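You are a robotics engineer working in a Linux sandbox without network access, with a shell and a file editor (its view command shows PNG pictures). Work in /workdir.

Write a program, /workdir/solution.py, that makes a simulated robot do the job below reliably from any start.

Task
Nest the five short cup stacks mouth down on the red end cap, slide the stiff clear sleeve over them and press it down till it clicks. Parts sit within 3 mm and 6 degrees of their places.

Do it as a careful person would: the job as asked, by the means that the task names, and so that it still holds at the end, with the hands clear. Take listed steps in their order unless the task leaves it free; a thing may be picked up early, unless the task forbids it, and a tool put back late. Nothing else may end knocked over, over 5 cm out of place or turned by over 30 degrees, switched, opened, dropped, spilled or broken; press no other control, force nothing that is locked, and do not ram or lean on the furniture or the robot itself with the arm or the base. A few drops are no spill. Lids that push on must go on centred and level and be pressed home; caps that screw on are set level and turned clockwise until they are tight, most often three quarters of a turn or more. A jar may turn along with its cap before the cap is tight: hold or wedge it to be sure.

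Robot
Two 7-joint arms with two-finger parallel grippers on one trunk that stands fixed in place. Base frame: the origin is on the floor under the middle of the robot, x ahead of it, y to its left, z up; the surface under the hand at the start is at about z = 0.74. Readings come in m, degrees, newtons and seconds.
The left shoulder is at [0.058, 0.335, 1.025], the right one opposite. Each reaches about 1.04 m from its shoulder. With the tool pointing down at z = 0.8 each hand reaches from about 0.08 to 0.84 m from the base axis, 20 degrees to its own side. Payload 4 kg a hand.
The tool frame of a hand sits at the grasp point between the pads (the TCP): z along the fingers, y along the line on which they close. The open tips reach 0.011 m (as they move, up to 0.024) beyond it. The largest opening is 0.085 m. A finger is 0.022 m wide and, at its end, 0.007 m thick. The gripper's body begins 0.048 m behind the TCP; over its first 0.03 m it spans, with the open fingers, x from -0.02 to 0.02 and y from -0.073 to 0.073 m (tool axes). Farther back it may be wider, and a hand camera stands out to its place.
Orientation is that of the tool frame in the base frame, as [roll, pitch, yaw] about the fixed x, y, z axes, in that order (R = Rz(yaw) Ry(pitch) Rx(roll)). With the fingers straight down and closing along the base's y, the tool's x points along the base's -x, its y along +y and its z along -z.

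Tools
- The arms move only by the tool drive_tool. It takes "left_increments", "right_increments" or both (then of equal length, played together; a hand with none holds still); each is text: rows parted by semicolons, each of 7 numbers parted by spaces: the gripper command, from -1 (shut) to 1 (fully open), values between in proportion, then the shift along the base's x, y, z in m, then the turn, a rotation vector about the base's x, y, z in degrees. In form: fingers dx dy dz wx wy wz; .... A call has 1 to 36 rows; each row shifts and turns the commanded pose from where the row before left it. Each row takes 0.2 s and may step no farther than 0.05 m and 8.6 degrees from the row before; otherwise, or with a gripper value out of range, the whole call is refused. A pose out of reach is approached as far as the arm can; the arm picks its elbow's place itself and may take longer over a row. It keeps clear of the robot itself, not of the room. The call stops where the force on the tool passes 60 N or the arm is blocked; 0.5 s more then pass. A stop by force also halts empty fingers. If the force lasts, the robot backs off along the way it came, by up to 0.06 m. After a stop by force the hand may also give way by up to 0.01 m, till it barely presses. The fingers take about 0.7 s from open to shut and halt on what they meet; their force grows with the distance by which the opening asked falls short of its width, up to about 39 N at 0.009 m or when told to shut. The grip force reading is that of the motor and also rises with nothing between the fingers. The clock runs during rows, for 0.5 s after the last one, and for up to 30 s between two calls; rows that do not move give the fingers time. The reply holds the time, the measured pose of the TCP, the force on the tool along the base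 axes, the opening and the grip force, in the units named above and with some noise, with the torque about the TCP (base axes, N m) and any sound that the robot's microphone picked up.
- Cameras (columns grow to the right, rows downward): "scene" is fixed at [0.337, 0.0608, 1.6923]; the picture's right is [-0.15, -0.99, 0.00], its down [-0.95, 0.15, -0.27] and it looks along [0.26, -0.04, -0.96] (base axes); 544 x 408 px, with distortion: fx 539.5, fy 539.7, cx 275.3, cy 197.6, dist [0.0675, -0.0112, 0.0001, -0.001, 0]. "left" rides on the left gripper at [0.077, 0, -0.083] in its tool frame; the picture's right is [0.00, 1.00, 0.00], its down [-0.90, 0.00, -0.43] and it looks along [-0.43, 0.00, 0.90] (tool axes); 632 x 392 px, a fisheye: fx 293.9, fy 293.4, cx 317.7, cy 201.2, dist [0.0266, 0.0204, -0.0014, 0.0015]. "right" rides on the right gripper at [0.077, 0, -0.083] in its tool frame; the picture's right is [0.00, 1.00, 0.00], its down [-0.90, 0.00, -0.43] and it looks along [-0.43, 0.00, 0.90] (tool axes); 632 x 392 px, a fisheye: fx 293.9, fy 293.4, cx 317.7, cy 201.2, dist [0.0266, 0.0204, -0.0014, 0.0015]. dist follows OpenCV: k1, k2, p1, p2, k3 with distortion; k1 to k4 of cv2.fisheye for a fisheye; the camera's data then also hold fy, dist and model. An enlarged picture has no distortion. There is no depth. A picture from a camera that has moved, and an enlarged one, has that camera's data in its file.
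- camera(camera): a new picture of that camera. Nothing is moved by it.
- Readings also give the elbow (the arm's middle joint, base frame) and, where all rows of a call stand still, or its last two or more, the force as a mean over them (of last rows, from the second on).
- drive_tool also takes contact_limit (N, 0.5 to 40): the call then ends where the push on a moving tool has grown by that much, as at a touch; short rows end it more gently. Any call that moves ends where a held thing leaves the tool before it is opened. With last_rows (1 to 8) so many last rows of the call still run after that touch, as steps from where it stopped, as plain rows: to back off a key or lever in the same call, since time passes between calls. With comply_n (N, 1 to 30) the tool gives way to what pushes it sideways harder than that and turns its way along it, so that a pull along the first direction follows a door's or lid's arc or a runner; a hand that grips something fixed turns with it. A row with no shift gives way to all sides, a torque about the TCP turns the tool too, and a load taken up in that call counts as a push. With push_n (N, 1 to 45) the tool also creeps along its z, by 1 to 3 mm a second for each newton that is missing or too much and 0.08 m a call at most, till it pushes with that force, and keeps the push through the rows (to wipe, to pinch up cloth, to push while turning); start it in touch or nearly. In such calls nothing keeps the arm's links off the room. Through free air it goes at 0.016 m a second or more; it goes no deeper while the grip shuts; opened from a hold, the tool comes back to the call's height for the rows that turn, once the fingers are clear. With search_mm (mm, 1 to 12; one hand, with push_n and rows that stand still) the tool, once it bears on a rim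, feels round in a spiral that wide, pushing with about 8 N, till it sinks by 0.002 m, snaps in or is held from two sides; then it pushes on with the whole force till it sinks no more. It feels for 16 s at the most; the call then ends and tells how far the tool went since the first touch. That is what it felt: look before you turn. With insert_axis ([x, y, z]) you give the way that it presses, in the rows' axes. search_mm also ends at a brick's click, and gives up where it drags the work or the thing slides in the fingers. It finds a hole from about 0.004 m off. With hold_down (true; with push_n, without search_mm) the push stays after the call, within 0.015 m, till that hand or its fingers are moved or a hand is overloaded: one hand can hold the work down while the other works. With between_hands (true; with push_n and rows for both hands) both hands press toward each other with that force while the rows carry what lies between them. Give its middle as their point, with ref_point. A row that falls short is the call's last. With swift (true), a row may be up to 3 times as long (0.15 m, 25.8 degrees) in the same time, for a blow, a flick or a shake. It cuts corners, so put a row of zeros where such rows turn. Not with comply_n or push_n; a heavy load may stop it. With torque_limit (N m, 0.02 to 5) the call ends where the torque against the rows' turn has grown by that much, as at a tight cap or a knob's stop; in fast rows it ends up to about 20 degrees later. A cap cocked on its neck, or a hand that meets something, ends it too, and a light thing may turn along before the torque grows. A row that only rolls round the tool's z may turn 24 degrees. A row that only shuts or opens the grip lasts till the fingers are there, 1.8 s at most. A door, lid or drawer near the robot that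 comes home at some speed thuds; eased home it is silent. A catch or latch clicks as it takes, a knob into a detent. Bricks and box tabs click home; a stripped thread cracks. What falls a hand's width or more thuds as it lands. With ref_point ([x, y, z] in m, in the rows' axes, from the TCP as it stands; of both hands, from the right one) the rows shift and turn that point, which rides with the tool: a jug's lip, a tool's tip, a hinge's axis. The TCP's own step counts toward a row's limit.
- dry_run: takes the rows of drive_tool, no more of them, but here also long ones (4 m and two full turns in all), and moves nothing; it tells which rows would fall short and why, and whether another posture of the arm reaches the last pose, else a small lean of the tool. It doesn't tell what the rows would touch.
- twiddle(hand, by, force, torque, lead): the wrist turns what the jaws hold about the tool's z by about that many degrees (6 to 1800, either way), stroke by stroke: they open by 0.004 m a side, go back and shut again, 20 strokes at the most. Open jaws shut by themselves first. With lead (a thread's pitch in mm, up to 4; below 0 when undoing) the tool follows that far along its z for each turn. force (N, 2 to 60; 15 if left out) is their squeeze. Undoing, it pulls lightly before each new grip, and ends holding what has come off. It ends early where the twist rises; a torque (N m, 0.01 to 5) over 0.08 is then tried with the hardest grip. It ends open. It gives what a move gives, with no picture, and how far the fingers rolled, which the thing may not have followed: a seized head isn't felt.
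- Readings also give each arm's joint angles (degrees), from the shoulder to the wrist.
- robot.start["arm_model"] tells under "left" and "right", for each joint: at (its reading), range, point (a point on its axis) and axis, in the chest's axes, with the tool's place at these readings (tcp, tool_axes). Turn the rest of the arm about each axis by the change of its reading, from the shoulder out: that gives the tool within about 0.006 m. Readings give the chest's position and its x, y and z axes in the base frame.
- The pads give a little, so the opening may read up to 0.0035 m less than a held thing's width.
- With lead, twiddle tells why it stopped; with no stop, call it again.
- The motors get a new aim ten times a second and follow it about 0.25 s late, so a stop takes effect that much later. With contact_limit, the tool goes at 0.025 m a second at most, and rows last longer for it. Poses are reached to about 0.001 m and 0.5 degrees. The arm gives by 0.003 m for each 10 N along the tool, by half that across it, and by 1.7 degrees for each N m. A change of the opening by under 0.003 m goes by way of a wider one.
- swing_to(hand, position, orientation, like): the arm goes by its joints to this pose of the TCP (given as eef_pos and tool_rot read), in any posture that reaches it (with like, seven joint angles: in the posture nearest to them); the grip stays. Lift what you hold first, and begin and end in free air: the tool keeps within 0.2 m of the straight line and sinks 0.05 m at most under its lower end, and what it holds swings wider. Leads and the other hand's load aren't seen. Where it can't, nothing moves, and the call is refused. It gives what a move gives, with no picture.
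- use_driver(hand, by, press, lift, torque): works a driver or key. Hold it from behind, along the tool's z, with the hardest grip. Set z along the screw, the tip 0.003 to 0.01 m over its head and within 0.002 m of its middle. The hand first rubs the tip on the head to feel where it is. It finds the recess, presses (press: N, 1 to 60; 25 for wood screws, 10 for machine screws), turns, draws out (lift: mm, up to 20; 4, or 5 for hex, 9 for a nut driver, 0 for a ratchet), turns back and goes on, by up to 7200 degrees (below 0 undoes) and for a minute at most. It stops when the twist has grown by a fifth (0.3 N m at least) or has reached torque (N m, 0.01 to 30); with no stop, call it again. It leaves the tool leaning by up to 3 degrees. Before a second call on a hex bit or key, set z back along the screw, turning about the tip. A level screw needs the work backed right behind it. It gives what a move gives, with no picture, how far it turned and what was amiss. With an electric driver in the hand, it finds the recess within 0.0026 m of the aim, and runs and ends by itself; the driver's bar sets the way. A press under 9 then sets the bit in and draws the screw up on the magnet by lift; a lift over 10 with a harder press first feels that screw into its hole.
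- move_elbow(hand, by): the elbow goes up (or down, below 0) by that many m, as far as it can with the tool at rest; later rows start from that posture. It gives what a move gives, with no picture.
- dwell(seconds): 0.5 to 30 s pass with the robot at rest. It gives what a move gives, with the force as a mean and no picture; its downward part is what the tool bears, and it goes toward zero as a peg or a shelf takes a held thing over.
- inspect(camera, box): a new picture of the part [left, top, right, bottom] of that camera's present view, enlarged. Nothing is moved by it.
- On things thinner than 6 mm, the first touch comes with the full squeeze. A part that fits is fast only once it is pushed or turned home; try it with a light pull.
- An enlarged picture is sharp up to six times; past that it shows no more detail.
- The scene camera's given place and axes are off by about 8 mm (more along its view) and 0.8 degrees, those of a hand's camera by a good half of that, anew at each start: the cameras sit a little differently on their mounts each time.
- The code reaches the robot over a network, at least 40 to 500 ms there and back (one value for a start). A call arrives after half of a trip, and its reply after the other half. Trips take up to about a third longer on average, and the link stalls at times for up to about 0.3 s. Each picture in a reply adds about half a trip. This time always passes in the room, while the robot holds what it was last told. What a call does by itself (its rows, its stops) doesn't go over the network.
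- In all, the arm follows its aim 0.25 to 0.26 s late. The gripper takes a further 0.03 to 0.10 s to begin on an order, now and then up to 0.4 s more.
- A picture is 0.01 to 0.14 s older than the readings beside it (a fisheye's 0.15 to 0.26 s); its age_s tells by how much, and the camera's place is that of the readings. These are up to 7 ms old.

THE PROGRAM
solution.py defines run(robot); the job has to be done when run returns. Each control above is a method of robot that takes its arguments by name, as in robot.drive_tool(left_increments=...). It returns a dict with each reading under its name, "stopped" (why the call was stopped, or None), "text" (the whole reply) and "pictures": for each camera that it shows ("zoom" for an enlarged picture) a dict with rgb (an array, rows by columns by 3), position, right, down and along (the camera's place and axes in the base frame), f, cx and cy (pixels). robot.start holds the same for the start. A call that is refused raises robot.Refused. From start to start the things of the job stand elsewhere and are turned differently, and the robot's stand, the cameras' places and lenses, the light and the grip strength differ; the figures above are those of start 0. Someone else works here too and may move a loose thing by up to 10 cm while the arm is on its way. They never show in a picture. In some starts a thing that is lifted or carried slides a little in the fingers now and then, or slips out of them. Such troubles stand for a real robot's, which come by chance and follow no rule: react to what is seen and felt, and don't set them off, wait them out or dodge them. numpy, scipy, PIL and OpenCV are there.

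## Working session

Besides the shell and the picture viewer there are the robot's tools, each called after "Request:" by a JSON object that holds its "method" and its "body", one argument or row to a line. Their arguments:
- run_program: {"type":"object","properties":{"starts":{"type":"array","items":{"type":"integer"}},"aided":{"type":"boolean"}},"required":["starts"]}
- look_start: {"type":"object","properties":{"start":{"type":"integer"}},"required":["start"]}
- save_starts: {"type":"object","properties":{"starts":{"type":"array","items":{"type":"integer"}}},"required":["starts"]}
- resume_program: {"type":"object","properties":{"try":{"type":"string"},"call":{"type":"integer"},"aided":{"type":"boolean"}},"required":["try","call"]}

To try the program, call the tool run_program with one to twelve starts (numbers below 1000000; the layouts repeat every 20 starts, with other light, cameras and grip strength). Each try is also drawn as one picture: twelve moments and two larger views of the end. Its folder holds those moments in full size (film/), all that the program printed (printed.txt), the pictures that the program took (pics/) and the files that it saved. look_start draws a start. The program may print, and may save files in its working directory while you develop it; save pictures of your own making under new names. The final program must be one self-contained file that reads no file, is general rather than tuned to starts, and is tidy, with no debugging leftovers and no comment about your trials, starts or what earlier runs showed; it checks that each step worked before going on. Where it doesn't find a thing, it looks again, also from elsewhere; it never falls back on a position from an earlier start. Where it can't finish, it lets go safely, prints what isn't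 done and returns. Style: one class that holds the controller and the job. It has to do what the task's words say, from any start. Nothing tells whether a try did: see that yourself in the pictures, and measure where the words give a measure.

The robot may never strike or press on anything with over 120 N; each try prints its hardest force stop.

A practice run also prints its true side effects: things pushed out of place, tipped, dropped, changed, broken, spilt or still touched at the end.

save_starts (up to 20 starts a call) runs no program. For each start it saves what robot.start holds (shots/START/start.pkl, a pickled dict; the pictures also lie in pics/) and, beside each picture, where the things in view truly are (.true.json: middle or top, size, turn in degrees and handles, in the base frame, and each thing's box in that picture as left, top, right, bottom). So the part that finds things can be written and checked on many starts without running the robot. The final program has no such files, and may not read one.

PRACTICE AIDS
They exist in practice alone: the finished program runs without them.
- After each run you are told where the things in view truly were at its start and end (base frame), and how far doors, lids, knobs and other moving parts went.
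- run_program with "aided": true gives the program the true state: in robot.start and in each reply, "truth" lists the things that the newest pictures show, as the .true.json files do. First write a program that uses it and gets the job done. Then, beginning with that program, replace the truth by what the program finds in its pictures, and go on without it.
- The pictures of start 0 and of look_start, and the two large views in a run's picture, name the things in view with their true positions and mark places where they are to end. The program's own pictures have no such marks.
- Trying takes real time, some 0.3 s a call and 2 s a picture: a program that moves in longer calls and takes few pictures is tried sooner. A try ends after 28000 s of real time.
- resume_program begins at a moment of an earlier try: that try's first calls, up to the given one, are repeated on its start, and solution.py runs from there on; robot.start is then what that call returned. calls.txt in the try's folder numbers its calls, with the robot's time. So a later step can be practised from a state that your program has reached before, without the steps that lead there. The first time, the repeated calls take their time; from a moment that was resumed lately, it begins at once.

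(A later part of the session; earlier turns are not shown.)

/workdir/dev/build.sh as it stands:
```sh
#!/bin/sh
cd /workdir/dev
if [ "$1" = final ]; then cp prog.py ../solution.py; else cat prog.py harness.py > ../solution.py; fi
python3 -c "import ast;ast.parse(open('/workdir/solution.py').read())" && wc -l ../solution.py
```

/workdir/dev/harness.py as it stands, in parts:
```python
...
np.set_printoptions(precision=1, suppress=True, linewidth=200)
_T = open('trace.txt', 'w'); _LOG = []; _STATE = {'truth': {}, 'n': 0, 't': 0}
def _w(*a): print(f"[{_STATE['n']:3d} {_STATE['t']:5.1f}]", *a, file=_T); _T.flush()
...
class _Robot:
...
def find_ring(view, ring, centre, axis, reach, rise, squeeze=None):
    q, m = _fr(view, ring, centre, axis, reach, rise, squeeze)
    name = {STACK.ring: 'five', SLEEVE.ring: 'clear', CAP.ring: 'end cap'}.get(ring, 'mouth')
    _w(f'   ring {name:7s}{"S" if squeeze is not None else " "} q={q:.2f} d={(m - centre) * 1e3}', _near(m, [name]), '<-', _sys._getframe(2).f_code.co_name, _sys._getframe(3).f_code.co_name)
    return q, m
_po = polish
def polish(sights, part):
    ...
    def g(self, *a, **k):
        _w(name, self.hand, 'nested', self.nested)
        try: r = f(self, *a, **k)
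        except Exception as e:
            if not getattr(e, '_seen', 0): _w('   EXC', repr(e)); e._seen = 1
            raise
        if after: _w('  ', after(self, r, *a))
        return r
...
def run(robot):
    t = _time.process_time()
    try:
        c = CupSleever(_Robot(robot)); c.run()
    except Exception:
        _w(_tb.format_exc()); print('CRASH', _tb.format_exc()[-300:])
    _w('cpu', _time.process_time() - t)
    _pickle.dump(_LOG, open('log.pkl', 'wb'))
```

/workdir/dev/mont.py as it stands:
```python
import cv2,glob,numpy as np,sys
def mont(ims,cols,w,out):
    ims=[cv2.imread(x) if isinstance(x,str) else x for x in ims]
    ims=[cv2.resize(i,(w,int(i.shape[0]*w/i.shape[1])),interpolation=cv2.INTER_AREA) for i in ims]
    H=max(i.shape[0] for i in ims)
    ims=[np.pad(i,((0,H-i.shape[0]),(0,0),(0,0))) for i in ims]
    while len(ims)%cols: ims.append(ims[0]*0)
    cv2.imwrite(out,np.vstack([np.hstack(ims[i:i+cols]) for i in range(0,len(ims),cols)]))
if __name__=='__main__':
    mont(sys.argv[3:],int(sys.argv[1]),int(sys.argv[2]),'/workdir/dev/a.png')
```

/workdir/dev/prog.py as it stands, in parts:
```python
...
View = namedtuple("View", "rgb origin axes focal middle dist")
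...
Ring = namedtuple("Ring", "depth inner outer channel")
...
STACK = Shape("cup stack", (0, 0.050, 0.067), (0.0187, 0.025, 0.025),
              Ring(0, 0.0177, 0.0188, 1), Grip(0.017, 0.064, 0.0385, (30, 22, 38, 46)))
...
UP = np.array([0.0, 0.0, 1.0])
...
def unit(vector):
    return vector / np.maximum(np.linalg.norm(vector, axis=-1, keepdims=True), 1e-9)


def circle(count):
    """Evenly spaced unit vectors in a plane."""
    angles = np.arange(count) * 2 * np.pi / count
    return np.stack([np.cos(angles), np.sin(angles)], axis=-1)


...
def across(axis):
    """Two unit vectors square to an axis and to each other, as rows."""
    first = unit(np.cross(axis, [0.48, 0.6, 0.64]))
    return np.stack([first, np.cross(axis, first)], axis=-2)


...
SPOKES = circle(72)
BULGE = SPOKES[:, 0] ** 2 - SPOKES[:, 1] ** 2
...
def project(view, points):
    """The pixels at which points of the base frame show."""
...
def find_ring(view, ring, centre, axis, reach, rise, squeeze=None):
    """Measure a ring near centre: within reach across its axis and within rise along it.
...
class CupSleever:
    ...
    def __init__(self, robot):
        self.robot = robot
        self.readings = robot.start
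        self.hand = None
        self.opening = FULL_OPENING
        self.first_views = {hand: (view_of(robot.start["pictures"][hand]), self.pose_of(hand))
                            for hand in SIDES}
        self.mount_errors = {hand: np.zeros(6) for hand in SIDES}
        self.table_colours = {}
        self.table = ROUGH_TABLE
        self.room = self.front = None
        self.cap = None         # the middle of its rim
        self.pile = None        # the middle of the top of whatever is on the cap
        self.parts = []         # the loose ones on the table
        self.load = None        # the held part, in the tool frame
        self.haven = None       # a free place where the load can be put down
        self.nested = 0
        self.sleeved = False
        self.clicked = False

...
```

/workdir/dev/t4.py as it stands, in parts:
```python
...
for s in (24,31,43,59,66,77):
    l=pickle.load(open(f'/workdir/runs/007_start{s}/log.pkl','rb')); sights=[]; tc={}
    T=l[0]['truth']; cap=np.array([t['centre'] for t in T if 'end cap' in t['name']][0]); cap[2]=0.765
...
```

```bash
cd /workdir && cut -c1-170 runs/008_start100/trace.txt
```

```text
[  0   0.0] work None nested 0
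[ 10  19.8]    ring end cap  q=0.97 d=[0.  0.1 0.8] err [0.  3.1 0.8] tilt 0 <- find_cap work
[ 10  19.8] calibrate left nested 0
[ 12  22.2]    ring end cap  q=0.96 d=[ 2.8 -0.6  0.8] err [2.9 2.5 1.6] tilt 0 <- calibrate g
[ 14  24.9]    ring end cap  q=0.99 d=[-1.1 -1.3 -0. ] err [-1.1  1.8  0.8] tilt 0 <- calibrate g
[ 16  27.5]    ring end cap  q=1.00 d=[ 0.7 -0.9 -0.5] err [0.8 2.2 0.3] tilt 0 <- calibrate g
[ 18  31.0]    ring end cap  q=1.00 d=[ 2.4 -1.2 -0.7] err [2.4 1.9 0.1] tilt 0 <- calibrate g
[ 20  33.5]    ring end cap  q=0.97 d=[ 1.2  0.5 -1.2] err [ 1.2  3.6 -0.4] tilt 0 <- calibrate g
[ 22  35.6]    ring end cap  q=0.99 d=[-0.6 -0.9 -1. ] err [-0.5  2.3 -0.2] tilt 0 <- calibrate g
[ 24  37.6]    ring end cap  q=1.00 d=[ 1.2 -0.8  0. ] err [1.2 2.3 0.9] tilt 0 <- calibrate g
[ 27  44.1]    ring end cap  q=0.99 d=[ 1.8 -4.7 -0.5] err [ 1.8 -1.6  0.3] tilt 0 <- calibrate g
[ 29  46.6]    ring end cap  q=1.00 d=[-1.5 -4.3 -0.3] err [-1.5 -1.2  0.5] tilt 0 <- calibrate g
[ 31  49.1]    ring end cap  q=1.00 d=[-1.9 -3.7 -0.5] err [-1.9 -0.6  0.3] tilt 0 <- calibrate g
[ 33  51.7]    ring end cap  q=0.99 d=[-0.3 -4.2  0.1] err [-0.2 -1.1  0.9] tilt 0 <- calibrate g
[ 35  54.2]    ring end cap  q=0.94 d=[-0.2 -4.   1.4] err [-0.2 -0.9  2.2] tilt 0 <- calibrate g
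[ 37  56.1]    ring end cap  q=0.92 d=[-2.  -3.8  1.6] err [-1.9 -0.7  2.4] tilt 0 <- calibrate g
[ 40  58.9]    ring end cap  q=1.00 d=[-0.7 -3.7  0.1] err [-0.7 -0.6  0.9] tilt 0 <- calibrate g
[ 40  58.9]    cap [669.7 -15.1 763.9] [-1.   3.6  0.9] [-1.  1.  5.] [0.3 2.4 2.5] [ 7. -1. -1.]
[ 40  58.9] survey right nested 0
[ 53  74.0]    cand cup stack 0.95 [649. 308. 806.] [0. 0. 1.]
[ 53  74.0]    cand cup stack 0.97 [713.  78. 806.] [0. 0. 1.]
[ 53  74.0]    cand cup stack 0.92 [762. 278. 806.] [0. 0. 1.]
[ 53  74.0]    cand cup stack 0.87 [577.  86. 806.] [0. 0. 1.]
[ 53  74.0]    cand cup stack 0.94 [603. 177. 806.] [0. 0. 1.]
[ 53  74.0]    cand cup stack 0.38 [ 790. -213.  806.] [0. 0. 1.]
[ 53  74.0]    cand cup stack 0.36 [799. 163. 806.] [0. 0. 1.]
[ 53  74.0]    cand cup stack 0.32 [799.  53. 806.] [0. 0. 1.]
[ 53  74.0]    cand sleeve 0.91 [ 576. -223.  897.] [0. 0. 1.]
[ 53  74.0]    cand sleeve 0.15 [ 556. -179.  897.] [0. 0. 1.]
[ 53  74.0]    cand sleeve 0.13 [582. 441. 897.] [0. 0. 1.]
[ 53  74.0]    cand sleeve 0.13 [ 603. -180.  897.] [0. 0. 1.]
[ 53  74.0] plan left nested 0
[ 53  74.0]    plan left cost 1.4 top [713.3  78.  805.9] az 9/-30 lean 30
[ 53  74.0] pick left nested 0
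[ 57  84.0]    ring five     q=0.87 d=[-2.1 -0.6  0.6] err [ 0.2 -0.6 -0.5] tilt 0 <- measure pick
[ 60  88.5]    ring five     q=0.92 d=[ 0.1 -0.  -0.1] err [ 0.3 -0.6 -0.7] tilt 0 <- measure pick
[ 63  91.5]    ring five   S q=0.67 d=[-0.2 -1.5 -5.4] err [ 0.1 -1.2 -6.1] tilt 0 <- measure pick
[ 64  93.3]    width 0.041 force 7.1 joints [10.1, 59.4, -37.6, 77.8, 76.3, 48.7, -88.2]
[ 64  93.3] bring_over_pile left nested 0
[ 65  94.4] measure_load left nested 0
[ 66  94.4]    ring five   S q=0.74 d=[-0.2  0.4  0.9] err [-0.5 -0.9 -4.9] tilt 0 <- measure measure_load
[ 66  94.4]    axis [-0.   0.  57.3]
[ 68  96.8]    ring five   S q=0.74 d=[-0.6  0.  -0.7] err [-0.6 -0.  -6. ] tilt 0 <- measure bring_over_pile
[ 68  96.8] feel_way_down left nested 0
[ 72 103.9]    True above home -0.4 width 0.0413 force 8.4 joints [3.7, 61.4, -49.3, 83.7, 79.5, 36.8, -54.9]
[ 75 108.6] inspect_pile left nested 1
[ 77 109.6]    ring five     q=0.94 d=[ 0.1  0.2 -8.5] err [-0.1  0.1 -1.7] tilt 0 <- inspect_pile g
[ 77 109.6]    nested 1 sleeved False pile-cap [ 0.1  0.2 53.5]
[ 77 109.6] plan left nested 1
[ 77 109.6]    plan left cost 0.5 top [577.3  86.  805.9] az 4/-30 lean 30
[ 77 109.6] pick left nested 1
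[ 81 113.1]    ring five     q=0.89 d=[-1.2 -1.3  0.6] err [ 0.1 -1.3 -0.5] tilt 0 <- measure pick
[ 84 117.9]    ring five     q=0.87 d=[-0.  -0.1 -0.4] err [ 0.1 -1.3 -0.9] tilt 0 <- measure pick
[ 87 120.9]    ring five   S q=0.81 d=[-0.2 -1.1 -4.7] err [-0.2 -1.4 -5.6] tilt 0 <- measure pick
[ 88 122.7]    width 0.0408 force 7.0 joints [11.0, 49.0, -37.6, 105.7, 88.7, 44.0, -111.6]
[ 88 122.7] bring_over_pile left nested 1
[ 89 124.3] measure_load left nested 1
[ 90 124.3]    ring five   S q=0.74 d=[ 0.1 -0.   0.3] err [-0.4 -1.4 -4.8] tilt 0 <- measure measure_load
[ 90 124.3]    axis [-0.  -0.  57.3]
[ 92 126.5]    ring five   S q=0.71 d=[0.1 0.6 0.4] err [-0.5 -0.2 -5.4] tilt 0 <- measure bring_over_pile
[ 92 126.5] feel_way_down left nested 1
[ 99 139.3]    ! None stopped in row 7 (left hand): the force on the tool changed by as much [0.6711, -0.0141, 0.8282] [0.0, 0.7, -0.2]
[ 99 139.3]    True above home 1.7 width 0.0416 force 9.4 joints [4.0, 59.5, -50.4, 81.9, 74.9, 40.0, -51.2]
[102 143.8] inspect_pile left nested 2
[104 144.8]    ring five     q=0.94 d=[ 0.4  0.7 -8.3] err [-0.8 -0.4 -1.5] tilt 0 <- inspect_pile g
[104 144.8]    nested 2 sleeved False pile-cap [ 0.4  0.7 74.7]
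[104 144.8] plan left nested 2
[104 144.8]    plan left cost 0.0 top [603.3 177.3 805.9] az -16/-30 lean 30
[104 144.8] pick left nested 2
[108 148.8]    ring five     q=0.96 d=[-1.2 -0.9  0.4] err [ 0.1 -0.6 -0.7] tilt 0 <- measure pick
[111 153.4]    ring five     q=0.86 d=[-0.  -0.2 -0.3] err [ 0.  -0.8 -1.1] tilt 0 <- measure pick
[114 156.5]    ring five   S q=0.77 d=[-0.7 -0.4 -4.9] err [-0.6 -0.2 -6. ] tilt 0 <- measure pick
[115 158.2]    width 0.0409 force 7.8 joints [-11.9, 48.2, -41.5, 112.4, 102.2, 27.1, -89.7]
[115 158.2] bring_over_pile left nested 2
[116 160.0] measure_load left nested 2
[117 160.0]    ring five   S q=0.74 d=[-0.1  0.8  0. ] err [-0.6  0.1 -5.5] tilt 0 <- measure measure_load
[117 160.0]    axis [ 0.   0.  57.3]
[119 162.9]    ring five   S q=0.70 d=[-0.2 -0.5 -0.8] err [-0.8 -0.1 -6.2] tilt 1 <- measure bring_over_pile
[119 162.9] feel_way_down left nested 2
[126 175.5]    ! None stopped in row 7 (left hand): the force on the tool changed by as much [0.6721, -0.0151, 0.8475] [0.5, -0.3, 0.9]
[126 175.5]    True above home 0.4 width 0.0421 force 11.8 joints [3.7, 57.9, -50.8, 81.1, 71.3, 40.6, -48.1]
[129 179.9] inspect_pile left nested 3
[131 180.9]    ring five     q=0.97 d=[ 0.8  0.7 -8. ] err [-0.5 -0.3 -1.1] tilt 0 <- inspect_pile g
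[131 180.9]    nested 3 sleeved False pile-cap [ 0.8  0.7 96. ]
[131 180.9] plan left nested 3
[131 180.9]    plan left cost 0.0 top [762.  278.  805.9] az -5/-30 lean 30
[131 180.9] pick left nested 3
[135 185.2]    ring five     q=0.95 d=[-1.9 -1.1  0.4] err [ 0.1 -1.1 -0.8] tilt 0 <- measure pick
[138 189.7]    ring five     q=0.94 d=[ 0.4 -0.1  0. ] err [ 0.5 -1.2 -0.7] tilt 0 <- measure pick
[142 193.7]    ring five   S q=0.83 d=[-0.3 -1.1 -3.6] err [-0.9 -0.3 -4.4] tilt 0 <- measure pick
[143 195.4]    width 0.0406 force 8.1 joints [-17.7, 59.0, -42.0, 83.3, 74.0, 32.5, -53.9]
[143 195.4] bring_over_pile left nested 3
[144 197.4] measure_load left nested 3
[145 197.4]    ring five   S q=0.70 d=[ 0.3  0.1 -0.7] err [-0.7 -0.9 -5.2] tilt 0 <- measure measure_load
[145 197.4]    axis [ 0.  -0.  57.3]
[147 201.0]    ring five   S q=0.69 d=[ 0.1  0.6 -0. ] err [-1.   0.  -5.4] tilt 0 <- measure bring_over_pile
[147 201.0] feel_way_down left nested 3
[154 213.8]    ! None stopped in row 6 (left hand): the force on the tool changed by as much [0.6711, -0.014, 0.8703] [-0.4, -0.6, 1.6]
[154 213.8]    True above home 1.9 width 0.0415 force 10.6 joints [2.9, 56.0, -52.2, 81.1, 69.7, 41.8, -46.7]
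[157 218.1] inspect_pile left nested 4
[159 219.1]    ring five     q=0.96 d=[ 1.2  0.3 -7.9] err [-0.  -0.7 -1.1] tilt 0 <- inspect_pile g
[159 219.1]    nested 4 sleeved False pile-cap [  1.2   0.3 117.1]
[159 219.1] plan left nested 4
[159 219.1]    plan left cost 0.0 top [648.7 308.  805.9] az -3/-30 lean 30
[159 219.1] pick left nested 4
[163 223.5]    ring five     q=0.92 d=[-1.5 -1.4  0.5] err [ 0.2 -1.4 -0.6] tilt 0 <- measure pick
[166 228.1]    ring five     q=0.85 d=[ 0.2  0.3 -0.2] err [ 0.4 -1.1 -0.9] tilt 0 <- measure pick
[168 230.2]    ring five   S q=0.71 d=[-0.6 -0.8 -4.1] err [-0.2 -0.8 -5. ] tilt 0 <- measure pick
[169 231.9]    width 0.0414 force 5.9 joints [-21.1, 47.3, -35.1, 108.4, 97.0, 22.6, -86.1]
[169 231.9] bring_over_pile left nested 4
[170 233.9] measure_load left nested 4
[171 233.9]    ring five   S q=0.78 d=[-0.2  0.2 -0. ] err [-1.  -0.4 -5.1] tilt 0 <- measure measure_load
[171 233.9]    axis [-0.1  0.  57.3]
[173 237.7]    ring five   S q=0.71 d=[0.2 0.5 0.3] err [-1.1  0.3 -5. ] tilt 0 <- measure bring_over_pile
[173 237.7] feel_way_down left nested 4
[180 250.1]    ! None stopped in row 6 (left hand): the force on the tool changed by as much [0.6715, -0.0151, 0.8905] [0.6, 0.3, 0.7]
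[180 250.1]    True above home 1.0 width 0.0415 force 11.7 joints [3.4, 54.3, -52.5, 79.7, 66.6, 43.6, -44.1]
[183 254.2] inspect_pile left nested 5
[186 256.1]    ring clear    q=0.26 d=[  8.3  -1.  -13.9] err [104.  206.9   4.9] tilt 0 <- inspect_pile g
[187 256.1]    ring five     q=0.96 d=[ 1.3  0.2 -7.9] err [ 0.  -0.9 -1.1] tilt 0 <- inspect_pile g
[187 256.1]    nested 5 sleeved False pile-cap [  1.3   0.2 138.1]
[187 256.1] plan left nested 5
[187 256.1]    plan right cost 0.2 top [ 576.  -222.7  896.9] az 12/28 lean 40
[188 260.2] inspect_pile right nested 5
[190 263.6]    ring clear    q=0.37 d=[  3.2  -0.1 -15.9] err [ 98.9 207.9   3. ] tilt 0 <- inspect_pile g
[191 263.6]    ring five     q=0.81 d=[ 1.7 -0.1 -8.8] err [ 0.4 -1.1 -1.9] tilt 0 <- inspect_pile g
[191 263.6]    nested 5 sleeved False pile-cap [  1.7  -0.1 137.2]
[191 263.6] pick right nested 5
[196 268.3]    ring clear    q=1.00 d=[-1.4 -1.2 -4.4] err [ 0.6 -0.9 -5.5] tilt 0 <- measure pick
[199 273.3]    ring clear    q=0.78 d=[ 0.6 -0.2  1.4] err [ 1.1 -1.  -4.1] tilt 0 <- measure pick
[202 276.5]    ring clear  S q=0.65 d=[ 0.9 -1.7 -0.3] err [ 1.  -1.7 -4.4] tilt 0 <- measure pick
[203 278.3]    width 0.0566 force 23.2 joints [15.5, 26.3, 5.4, 127.0, 10.3, -13.2, -10.5]
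[203 278.3] bring_over_pile right nested 5
[204 280.6] measure_load right nested 5
[205 280.6]    ring clear  S q=0.67 d=[ 0.3  0.2 -0.1] err [ 0.6 -1.2 -4.8] tilt 0 <- measure measure_load
[206 280.6]    ring mouth    q=0.99 d=[-1.   0.7  0.3]  <- measure_load g
[206 280.6]    axis [ 0.4 -0.3 57.3]
[208 284.1]    ring clear  S q=0.62 d=[0.  0.1 0. ] err [ 0.2 -0.9 -5.1] tilt 1 <- measure bring_over_pile
[208 284.1] feel_way_down right nested 5
[224 315.5]    True above home -0.5 width 0.0566 force 22.7 joints [26.1, 39.7, -1.9, 96.5, 20.4, 3.8, -18.8]
[225 317.5]    ! snap  [0.6701, -0.0142, 0.883] [0.5, -0.1, 2.8]
[228 321.8] inspect_pile right nested 5
[230 322.8]    ring clear    q=1.00 d=[  1.1   0.  -12.8] err [ 0.8 -0.  -5.9] tilt 0 <- inspect_pile g
[230 322.8]    nested 5 sleeved True pile-cap [  1.1   0.  140.2]
[231 326.6] cpu 22.41837678
```

```bash
cd /workdir && grep -v "ring end cap\|cand" runs/008_start111/trace.txt | cut -c1-150 | grep -n "EXC\|plan \|!\|make_room\|clear\|mouth\|axis\|cap \[\|home\|cpu"
```

```text
3:[ 40  68.9]    cap [620.3  85.  764.1] [ 2.9 -3.1 -8.3] [-1.  4. -2.] [ 3.3  5.1 -2.2] [-2. -1.  3.]
5:[ 53  87.1] plan left nested 0
6:[ 53  87.1]    plan left cost 7.5 top [554.7 -74.7 806.1] az -25/-99 lean 38
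15:[ 67 112.0]    axis [-0.   0.  57.3]
18:[ 75 127.8]    True above home -0.9 width 0.0408 force 5.5 joints [21.7, 60.6, 33.2, 74.2, 110.1, -77.7, -48.5]
21:[ 80 134.5]    nested 1 sleeved False pile-cap [-0.2 -0.6 52.9]
22:[ 80 134.5] plan left nested 1
23:[ 80 134.5]    plan left cost 6.7 top [461.3 152.7 806.1] az -24/-99 lean 38
32:[ 92 153.3]    axis [-0.1  0.  57.3]
36:[100 170.1]    axis [-0.2  0.1 57.3]
40:[108 188.1]    axis [-0.2 -0.1 57.3]
43:[119 212.1]    True above home -1.3 width 0.0401 force 3.4 joints [-23.2, 83.4, -84.8, 71.5, 50.1, 64.7, 59.0]
46:[124 218.7]    nested 2 sleeved False pile-cap [ 1.3  0.  73.8]
47:[124 218.7] plan left nested 2
48:[124 218.7]    plan left cost 6.7 top [691.3 267.3 806.1] az -6/-99 lean 38
50:[127 225.7]    EXC RuntimeError('a cup stack is no longer where it was')
56:[132 233.5]    nested 2 sleeved False pile-cap [ 0.9  0.6 73.8]
58:[146 254.4] plan right nested 2
59:[146 254.4]    plan left cost 6.9 top [537.3 285.3 806.1] az -6/-99 lean 38
68:[160 283.0]    axis [ 0.  -0.  57.3]
71:[169 301.7]    True above home -0.8 width 0.0418 force 6.9 joints [-23.2, 81.5, -85.1, 70.6, 48.5, 66.5, 59.2]
74:[174 308.2]    nested 3 sleeved False pile-cap [ 1.2  0.7 95.3]
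75:[174 308.2] plan left nested 3
76:[174 308.2]    plan left cost 1.5 top [653.3 332.  806.1] az -0/6 lean 22
85:[186 327.7]    axis [-0.  -0.  57.3]
88:[195 346.4]    True above home -1.5 width 0.0417 force 8.2 joints [7.1, 46.2, -39.3, 87.2, 57.4, 50.1, -75.4]
91:[200 352.8]    nested 4 sleeved False pile-cap [  0.8   0.9 116.4]
92:[200 352.8] plan left nested 4
93:[200 352.8]    plan left cost 0.4 top [768.  384.  806.1] az 4/-9 lean 30
102:[212 371.0]    axis [ 0.1  0.3 57.3]
105:[221 390.2]    True above home -0.8 width 0.0417 force 7.6 joints [3.9, 40.4, -39.0, 98.5, 68.7, 37.1, -74.1]
107:[226 396.4]    ring clear    q=0.39 d=[ 11.   -0.7 -22.5] err [95.3 20.3 -3.4] tilt 0 <- inspect_pile g
109:[227 396.4]    nested 5 sleeved False pile-cap [  0.8   0.1 137.6]
110:[227 396.4] plan left nested 5
111:[227 396.4]    plan left cost 0.0 top [537.3  64.7 897.1] az -29/-24 lean 40
113:[229 399.4]    ring clear    q=0.37 d=[  1.6   0.1 -12.3] err [85.9 21.   6.9] tilt 0 <- inspect_pile g
115:[230 399.4]    nested 5 sleeved False pile-cap [  0.9  -0.2 137. ]
117:[234 403.5]    ring clear    q=0.99 d=[-1.3 -0.8 -4.8] err [ 0.  -0.1 -5.6] tilt 0 <- measure pick
118:[237 410.0]    ring clear    q=0.70 d=[-0.3  0.   2.2] err [-0.3 -0.  -3.4] tilt 0 <- measure pick
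119:[242 416.3]    ring clear  S q=0.71 d=[ 0.6 -1.1 -2. ] err [ 0.3 -1.1 -5.4] tilt 0 <- measure pick
123:[245 421.1]    ring clear  S q=0.53 d=[-1.   1.3  4.1] err [-1.3  0.8 -1.2] tilt 0 <- measure measure_load
124:[246 421.1]    ring mouth    q=1.00 d=[ 1.2 -0.4 -2.9]  <- measure_load g
125:[246 421.1]    axis [-0.4  0.1 57.3]
126:[248 424.3]    ring clear  S q=0.49 d=[-1.2 -0.   2.5] err [-1.3  0.6  0.2] tilt 0 <- measure bring_over_pile
128:[250 426.9]    ring clear  S q=0.50 d=[-0.6 -0.4  0.4] err [-1.8 -0.7 -1.5] tilt 1 <- measure measure_load
129:[251 426.9]    ring mouth    q=0.99 d=[ 0.4 -0.1 -3.1]  <- measure_load g
130:[251 426.9]    axis [-0.6 -0.3 57.3]
131:[253 430.1]    ring clear  S q=0.48 d=[-0.9  0.5  2.1] err [-0.9  1.4  0.7] tilt 1 <- measure bring_over_pile
133:[255 432.9]    ring clear  S q=0.51 d=[0.7 0.1 0.2] err [-0.9 -0.3 -1. ] tilt 0 <- measure measure_load
134:[256 432.9]    ring mouth    q=0.99 d=[-0.1 -0.1 -3.3]  <- measure_load g
135:[256 432.9]    axis [-0.6 -0.  57.3]
136:[258 436.1]    ring clear  S q=0.51 d=[-1.8  0.4  1.8] err [-0.9 -0.3  1. ] tilt 1 <- measure bring_over_pile
137:[258 436.1]    EXC RuntimeError('the sleeve keeps sliding in the fingers')
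140:[262 445.3]    ! None stopped in row 10 (left hand): the force on the tool changed by as muc [0.5352, 0.0618, 0.8717] [0.4, 0.0, 1.2]
143:[270 456.6]    ring clear    q=0.47 d=[  5.9  -0.4 -20.5] err [91.1 22.6 -1.4] tilt 0 <- inspect_pile g
145:[271 456.6]    nested 5 sleeved False pile-cap [  1.    0.1 137.5]
147:[284 476.6] plan right nested 5
148:[284 476.6]    plan left cost 0.2 top [536.   63.4 897.1] az -30/-24 lean 40
150:[287 490.0]    ring clear    q=0.47 d=[  1.9   1.1 -20.8] err [87.2 24.1 -1.7] tilt 0 <- inspect_pile g
152:[288 490.0]    nested 5 sleeved False pile-cap [  0.7   0.1 137.1]
154:[292 494.3]    ring clear    q=0.99 d=[-1.4 -1.5 -5. ] err [-0.4 -0.1 -5.8] tilt 0 <- measure pick
155:[295 500.4]    ring clear    q=0.58 d=[ 0.5 -0.3  0.6] err [ 0.2 -0.4 -5.3] tilt 0 <- measure pick
156:[300 506.6]    ring clear  S q=0.69 d=[-0.8 -1.3  0.3] err [ 0.4 -0.7 -4.9] tilt 0 <- measure pick
160:[303 511.6]    ring clear  S q=0.62 d=[-1.1  0.7  2.9] err [-1.4 -0.3 -2.4] tilt 0 <- measure measure_load
161:[304 511.6]    ring mouth    q=0.99 d=[ 1.2  0.4 -2. ]  <- measure_load g
162:[304 511.6]    axis [-0.6 -0.2 57.3]
163:[306 514.8]    ring clear  S q=0.48 d=[-0.8  0.8  2.9] err [-0.7  0.4  0.7] tilt 1 <- measure bring_over_pile
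165:[308 517.3]    ring clear  S q=0.67 d=[ 0.3 -0.  -0.2] err [-0.8 -0.6 -2.7] tilt 0 <- measure measure_load
166:[309 517.3]    ring mouth    q=0.97 d=[-0.5 -0.2 -1.7]  <- measure_load g
167:[309 517.3]    axis [-0.1 -0.2 57.3]
168:[311 520.4]    ring clear  S q=0.52 d=[-0.7  0.3  0.8] err [-0.3  0.  -2.2] tilt 0 <- measure bring_over_pile
170:[326 555.0]    True above home 0.4 width 0.0559 force 17.0 joints [26.1, 33.3, 4.8, 111.1, 41.2, -5.7, -41.4]
171:[327 557.2]    ! snap  [0.6222, 0.085, 0.8816] [0.0, 0.3, 5.6]
173:[332 564.0]    ring clear    q=0.99 d=[ -0.    0.  -13.2] err [ 0.3 -0.  -6.1] tilt 0 <- inspect_pile g
174:[332 564.0]    nested 5 sleeved True pile-cap [ -0.    0.  139.8]
175:[333 567.8] cpu 42.034281879000005
```

```bash
cd /workdir/dev && ls ../runs/008_start100 && python3 - <<'E'
s=open('harness.py').read()
s=s.replace("_LOG = [];","_LOG = []; _RINGS = [];")
s=s.replace("    return q, m\n_po","""    tops = [(np.array([*t['centre'][:2], t['foot_top_z'][1]]), t['tilt']) for t in _STATE['truth'] or [] if (name if name != 'mouth' else 'clear') in t['name']]
    _RINGS.append(dict(n=_STATE['n'], view=tuple(view._replace(rgb=None)), name=name, centre=centre, axis=axis, reach=reach, rise=rise, squeeze=squeeze, q=q, m=m,
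                       true=min(tops, key=lambda t: np.linalg.norm(t[0] - m), default=None), by=_sys._getframe(2).f_code.co_name + '/' + _sys._getframe(3).f_code.co_name))
    return q, m
_po""")
s=s.replace("    _pickle.dump(_LOG, open('log.pkl', 'wb'))","    _pickle.dump(_LOG, open('log.pkl', 'wb')); _pickle.dump(_RINGS, open('rings.pkl', 'wb'))")
open('harness.py','w').write(s)
E
./build.sh
cat > replay.py <<'E'
"""python3 replay.py RUNDIR [solution]: feeds the logged replies to a solution; writes into RUNDIR/replay"""
import sys,pickle,os,cv2,numpy as np
def unpack(o):
    o=dict(o)
    if o.get('pictures'): o['pictures']={k:dict(p,rgb=cv2.imdecode(p['rgb'],1)) for k,p in o['pictures'].items()}
    return o
class Fake:
    class Refused(Exception): pass
    def __init__(s,log): s.log=log; s.i=0; s.start=unpack(log[0][2])
    def __getattr__(s,name):
        def call(**kw):
            s.i+=1; n,k,o=s.log[s.i]
            assert n==name,(s.i,n,name)
            return unpack(o)
        return call
if __name__=='__main__':
    d=os.path.abspath(sys.argv[1]); log=pickle.load(open(d+'/log.pkl','rb')); src=open(sys.argv[2] if len(sys.argv)>2 else '/workdir/solution.py').read()
    os.makedirs(d+'/replay',exist_ok=True); os.chdir(d+'/replay'); g={'__name__':'x'}; exec(src,g); g['run'](Fake(log))
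E
(python3 replay.py ../runs/008_start100 & python3 replay.py ../runs/008_start111; wait); for s in 100 111; do cp ../runs/008_start$s/replay/rings.pkl ../runs/008_start$s/; done
cat > rings.py <<'E'
import pickle,glob,sys
from prog import *
import prog
from replay import unpack
np.set_printoptions(precision=1,suppress=True,linewidth=200)
def cases(pattern,keep=lambda c:True):
    for d in sorted(glob.glob('/workdir/runs/'+pattern)):
        log=pickle.load(open(d+'/log.pkl','rb'))
        for c in pickle.load(open(d+'/rings.pkl','rb')):
            if keep(c):
                c['run']=d[-12:]; c['view']=View(*c['view'])._replace(rgb=unpack(log[c['n']][2])['pictures']['zoom']['rgb']); yield c
def draw(c,ring,m,txt=''):
    v=c['view']; im=v.rgb[...,::-1].copy()
    for r in (ring.inner,ring.outer):
        for p in project(v,m+SPOKES@across(c['axis'])*r): cv2.circle(im,tuple(int(x) for x in p),1,(0,255,0),-1)
    cv2.putText(im,f"{c['run'][-6:]} {c['n']} {txt}",(10,30),0,0.9,(0,255,255),2); return im
E
cat > t5.py <<'E'
from rings import *
from mont import mont
C=list(cases('008*',lambda c:c['squeeze'] is not None))
B=prog.BULGE.copy(); ims=[]
for k in (0,0.5,1):
    prog.BULGE=B-k
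    for name,ring in (('five',STACK.ring),('clear',Ring(0,0.0236,0.0278,0))):
        E=[]
        for c in C:
            if c['name']==name:
                q,m=find_ring(c['view'],ring,c['true'][0],c['axis'],0.008,0.008,c['squeeze']); E.append([q*10,*(m-c['true'][0])*1e3])
                if k==1 and (name=='clear' and c['n'] in (205,208,242,245,248,253,306,311) or c['n'] in (92,94,100,102)): ims.append(draw(c,ring,m,f'{q:.2f}'))
        E=np.array(E); print(k,name,len(E),E.mean(0),E.std(0),E[:,0].min())
mont(ims[:12],4,470,'a.png')
E
python3 t5.py
```

```text
calls.txt
film
film.png
log.pkl
pics
printed.txt
solution.py
trace.txt
1129 ../solution.py
Done: five stacks are nested on the cap and the sleeve has clicked home.
Setback: a cup stack is no longer where it was.
Setback: the sleeve keeps sliding in the fingers.
Done: five stacks are nested on the cap and the sleeve has clicked home.
0 five 34 [ 7.6 -0.6 -0.5 -5. ] [0.8 0.7 0.5 1.2] 6.25
0 clear 15 [ 6.  -0.3 -0.3 -0.2] [1.  0.8 0.9 2.3] 4.791666666666667
0.5 five 34 [ 7.7 -0.5 -0.6 -4.1] [0.7 0.7 0.5 1.4] 6.388888888888888
0.5 clear 15 [ 6.  -0.2 -0.4  0. ] [0.9 0.7 0.8 3.2] 4.861111111111111
1 five 34 [ 7.7 -0.4 -0.6 -3.3] [0.7 0.7 0.5 1.7] 6.458333333333334
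1 clear 15 [ 6.  -0.3 -0.4  1.1] [0.9 0.8 0.8 4.1] 4.930555555555555
```

View /workdir/dev/a.png

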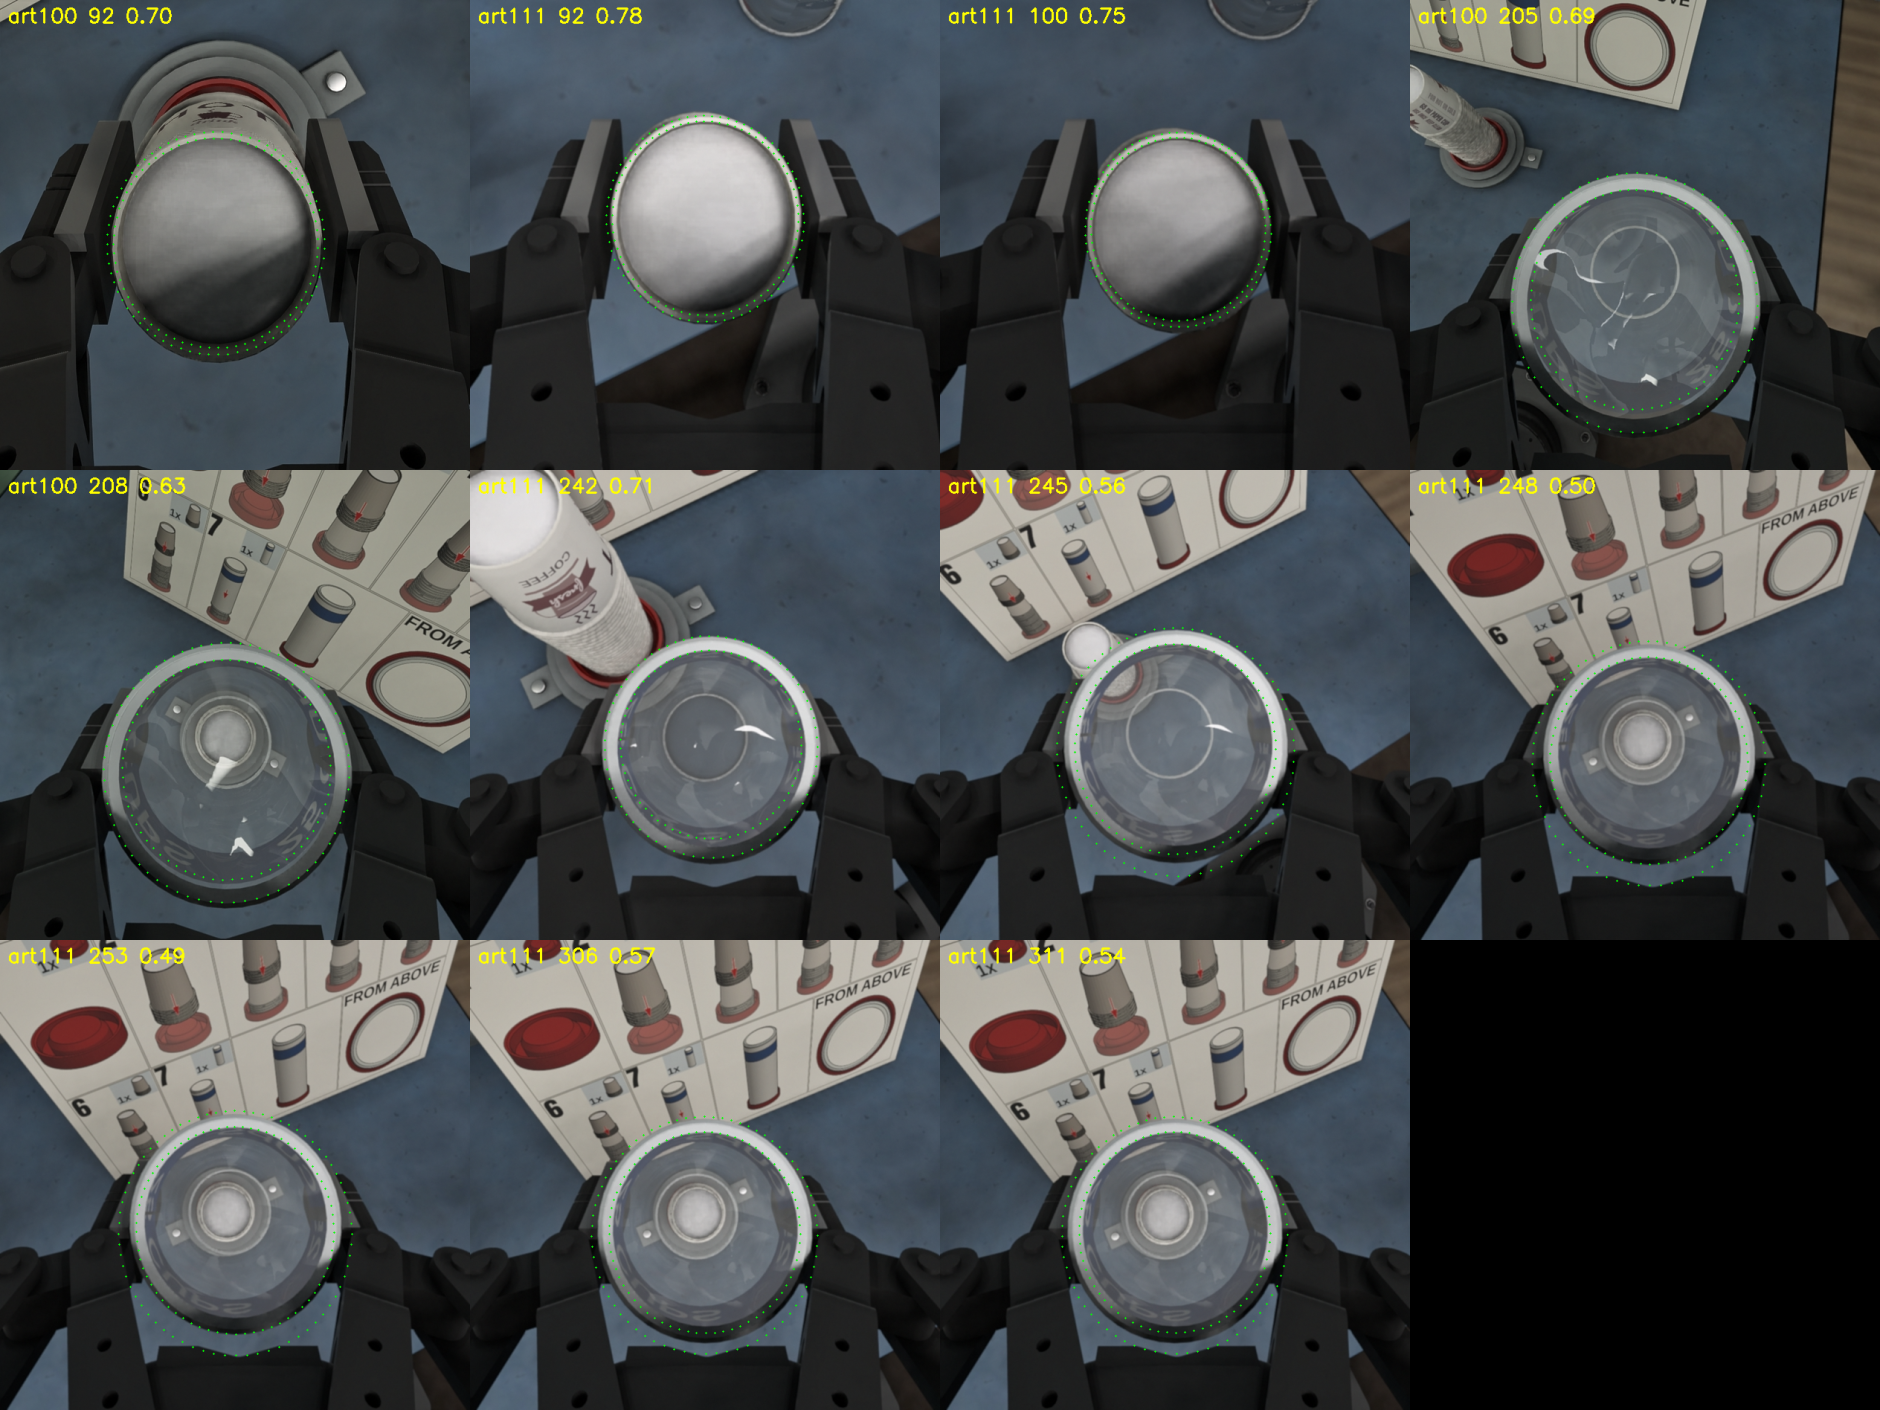

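```bash
cd /workdir/dev && cat > t6.py <<'E'
from rings import *
from mont import mont
def polar(c,m,r0,r1):
    v=c['view']; y=unit(c['squeeze']*[1,1,0]); x=np.cross(y,UP)
    rr=np.arange(r0,r1,0.00004); sp=circle(600)@np.array([x,y])
    px=project(v,m+rr[:,None,None]*sp[None]).astype(np.float32)
    im=cv2.remap(v.rgb[...,::-1].copy(),px,None,cv2.INTER_CUBIC)
    im=(255*(im/255)**0.6).astype(np.uint8)
    for r in np.arange(np.ceil(r0*1000),r1*1000):
        y=int((r/1000-r0)/0.00004); im[y,::20]=(0,255,0); cv2.putText(im,str(int(r)),(0,y+4),0,0.4,(0,255,255))
    return im
C=list(cases('008*',lambda c:c['squeeze'] is not None))
ims=[]
for c in [c for c in C if c['name']=='five'][::4][:9]:
    v=c['view']; m=c['m']; z=c['true'][0][2]-0.001; m=v.origin+(m-v.origin)*(z-v.origin[2])/(m[2]-v.origin[2]); ims.append(polar(c,m,0.014,0.022))
for c in [c for c in C if c['name']=='clear'][::2][:6]:
    v=c['view']; m=c['m']; z=c['true'][0][2]-0.001; m=v.origin+(m-v.origin)*(z-v.origin[2])/(m[2]-v.origin[2]); ims.append(polar(c,m,0.022,0.030))
mont(ims,3,600,'a.png')
E
python3 t6.py; sed -n '/^\[ 8[0-9]/,/^\[12[0-5]/p' ../runs/008_start111/trace.txt | cut -c1-140 | head -24
```

```text
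[ 80 134.5]    ring five     q=0.90 d=[-0.2 -0.6 -9.1] err [ 0.1 -0.6 -2. ] tilt 0 <- inspect_pile g
[ 80 134.5]    nested 1 sleeved False pile-cap [-0.2 -0.6 52.9]
[ 80 134.5] plan left nested 1
[ 80 134.5]    plan left cost 6.7 top [461.3 152.7 806.1] az -24/-99 lean 38
[ 80 134.5] pick left nested 1
[ 84 140.6]    ring five     q=0.92 d=[-1.1 -0.7 -0. ] err [ 0.2 -0.  -0.9] tilt 0 <- measure pick
[ 87 146.6]    ring five     q=0.91 d=[ 0.3 -0.4  0.1] err [ 0.5 -0.4 -0.8] tilt 0 <- measure pick
[ 89 149.2]    ring five   S q=0.76 d=[-0.6 -0.4 -2.8] err [-0.1 -0.8 -3.6] tilt 0 <- measure pick
[ 90 151.4]    width 0.0407 force 5.4 joints [46.0, 40.1, 30.7, 144.8, 24.8, -43.3, -28.8]
[ 90 151.4] bring_over_pile left nested 1
[ 91 153.3] measure_load left nested 1
[ 92 153.3]    ring five   S q=0.79 d=[-0.1  0.3 -0.1] err [-0.5  0.1 -4.2] tilt 0 <- measure measure_load
[ 92 153.3]    axis [-0.1  0.  57.3]
[ 96 161.5]    ring five   S q=0.83 d=[ 1.8 -0.  -0. ] err [ 0.9 -1.1 -3.5] tilt 2 <- measure bring_over_pile
[ 99 170.1] measure_load left nested 1
[100 170.1]    ring five   S q=0.72 d=[-2.8  1.1 -4.6] err [-0.  -1.2 -3.6] tilt 2 <- measure measure_load
[100 170.1]    axis [-0.2  0.1 57.3]
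[104 179.3]    ring five   S q=0.90 d=[ 0.2 -1.2  1. ] err [-0.1 -1.7 -3.2] tilt 2 <- measure bring_over_pile
[107 188.1] measure_load left nested 1
[108 188.1]    ring five   S q=0.74 d=[ 0.1 -0.2  0.4] err [ 0.1 -1.3 -3.7] tilt 2 <- measure measure_load
[108 188.1]    axis [-0.2 -0.1 57.3]
[112 197.0]    ring five   S q=0.91 d=[ 0.5 -0.8  0.4] err [ 0.3 -1.  -3.2] tilt 2 <- measure bring_over_pile
[112 197.0] feel_way_down left nested 1
[119 212.1]    True above home -1.3 width 0.0401 force 3.4 joints [-23.2, 83.4, -84.8, 71.5, 50.1, 64.7, 59.0]
```

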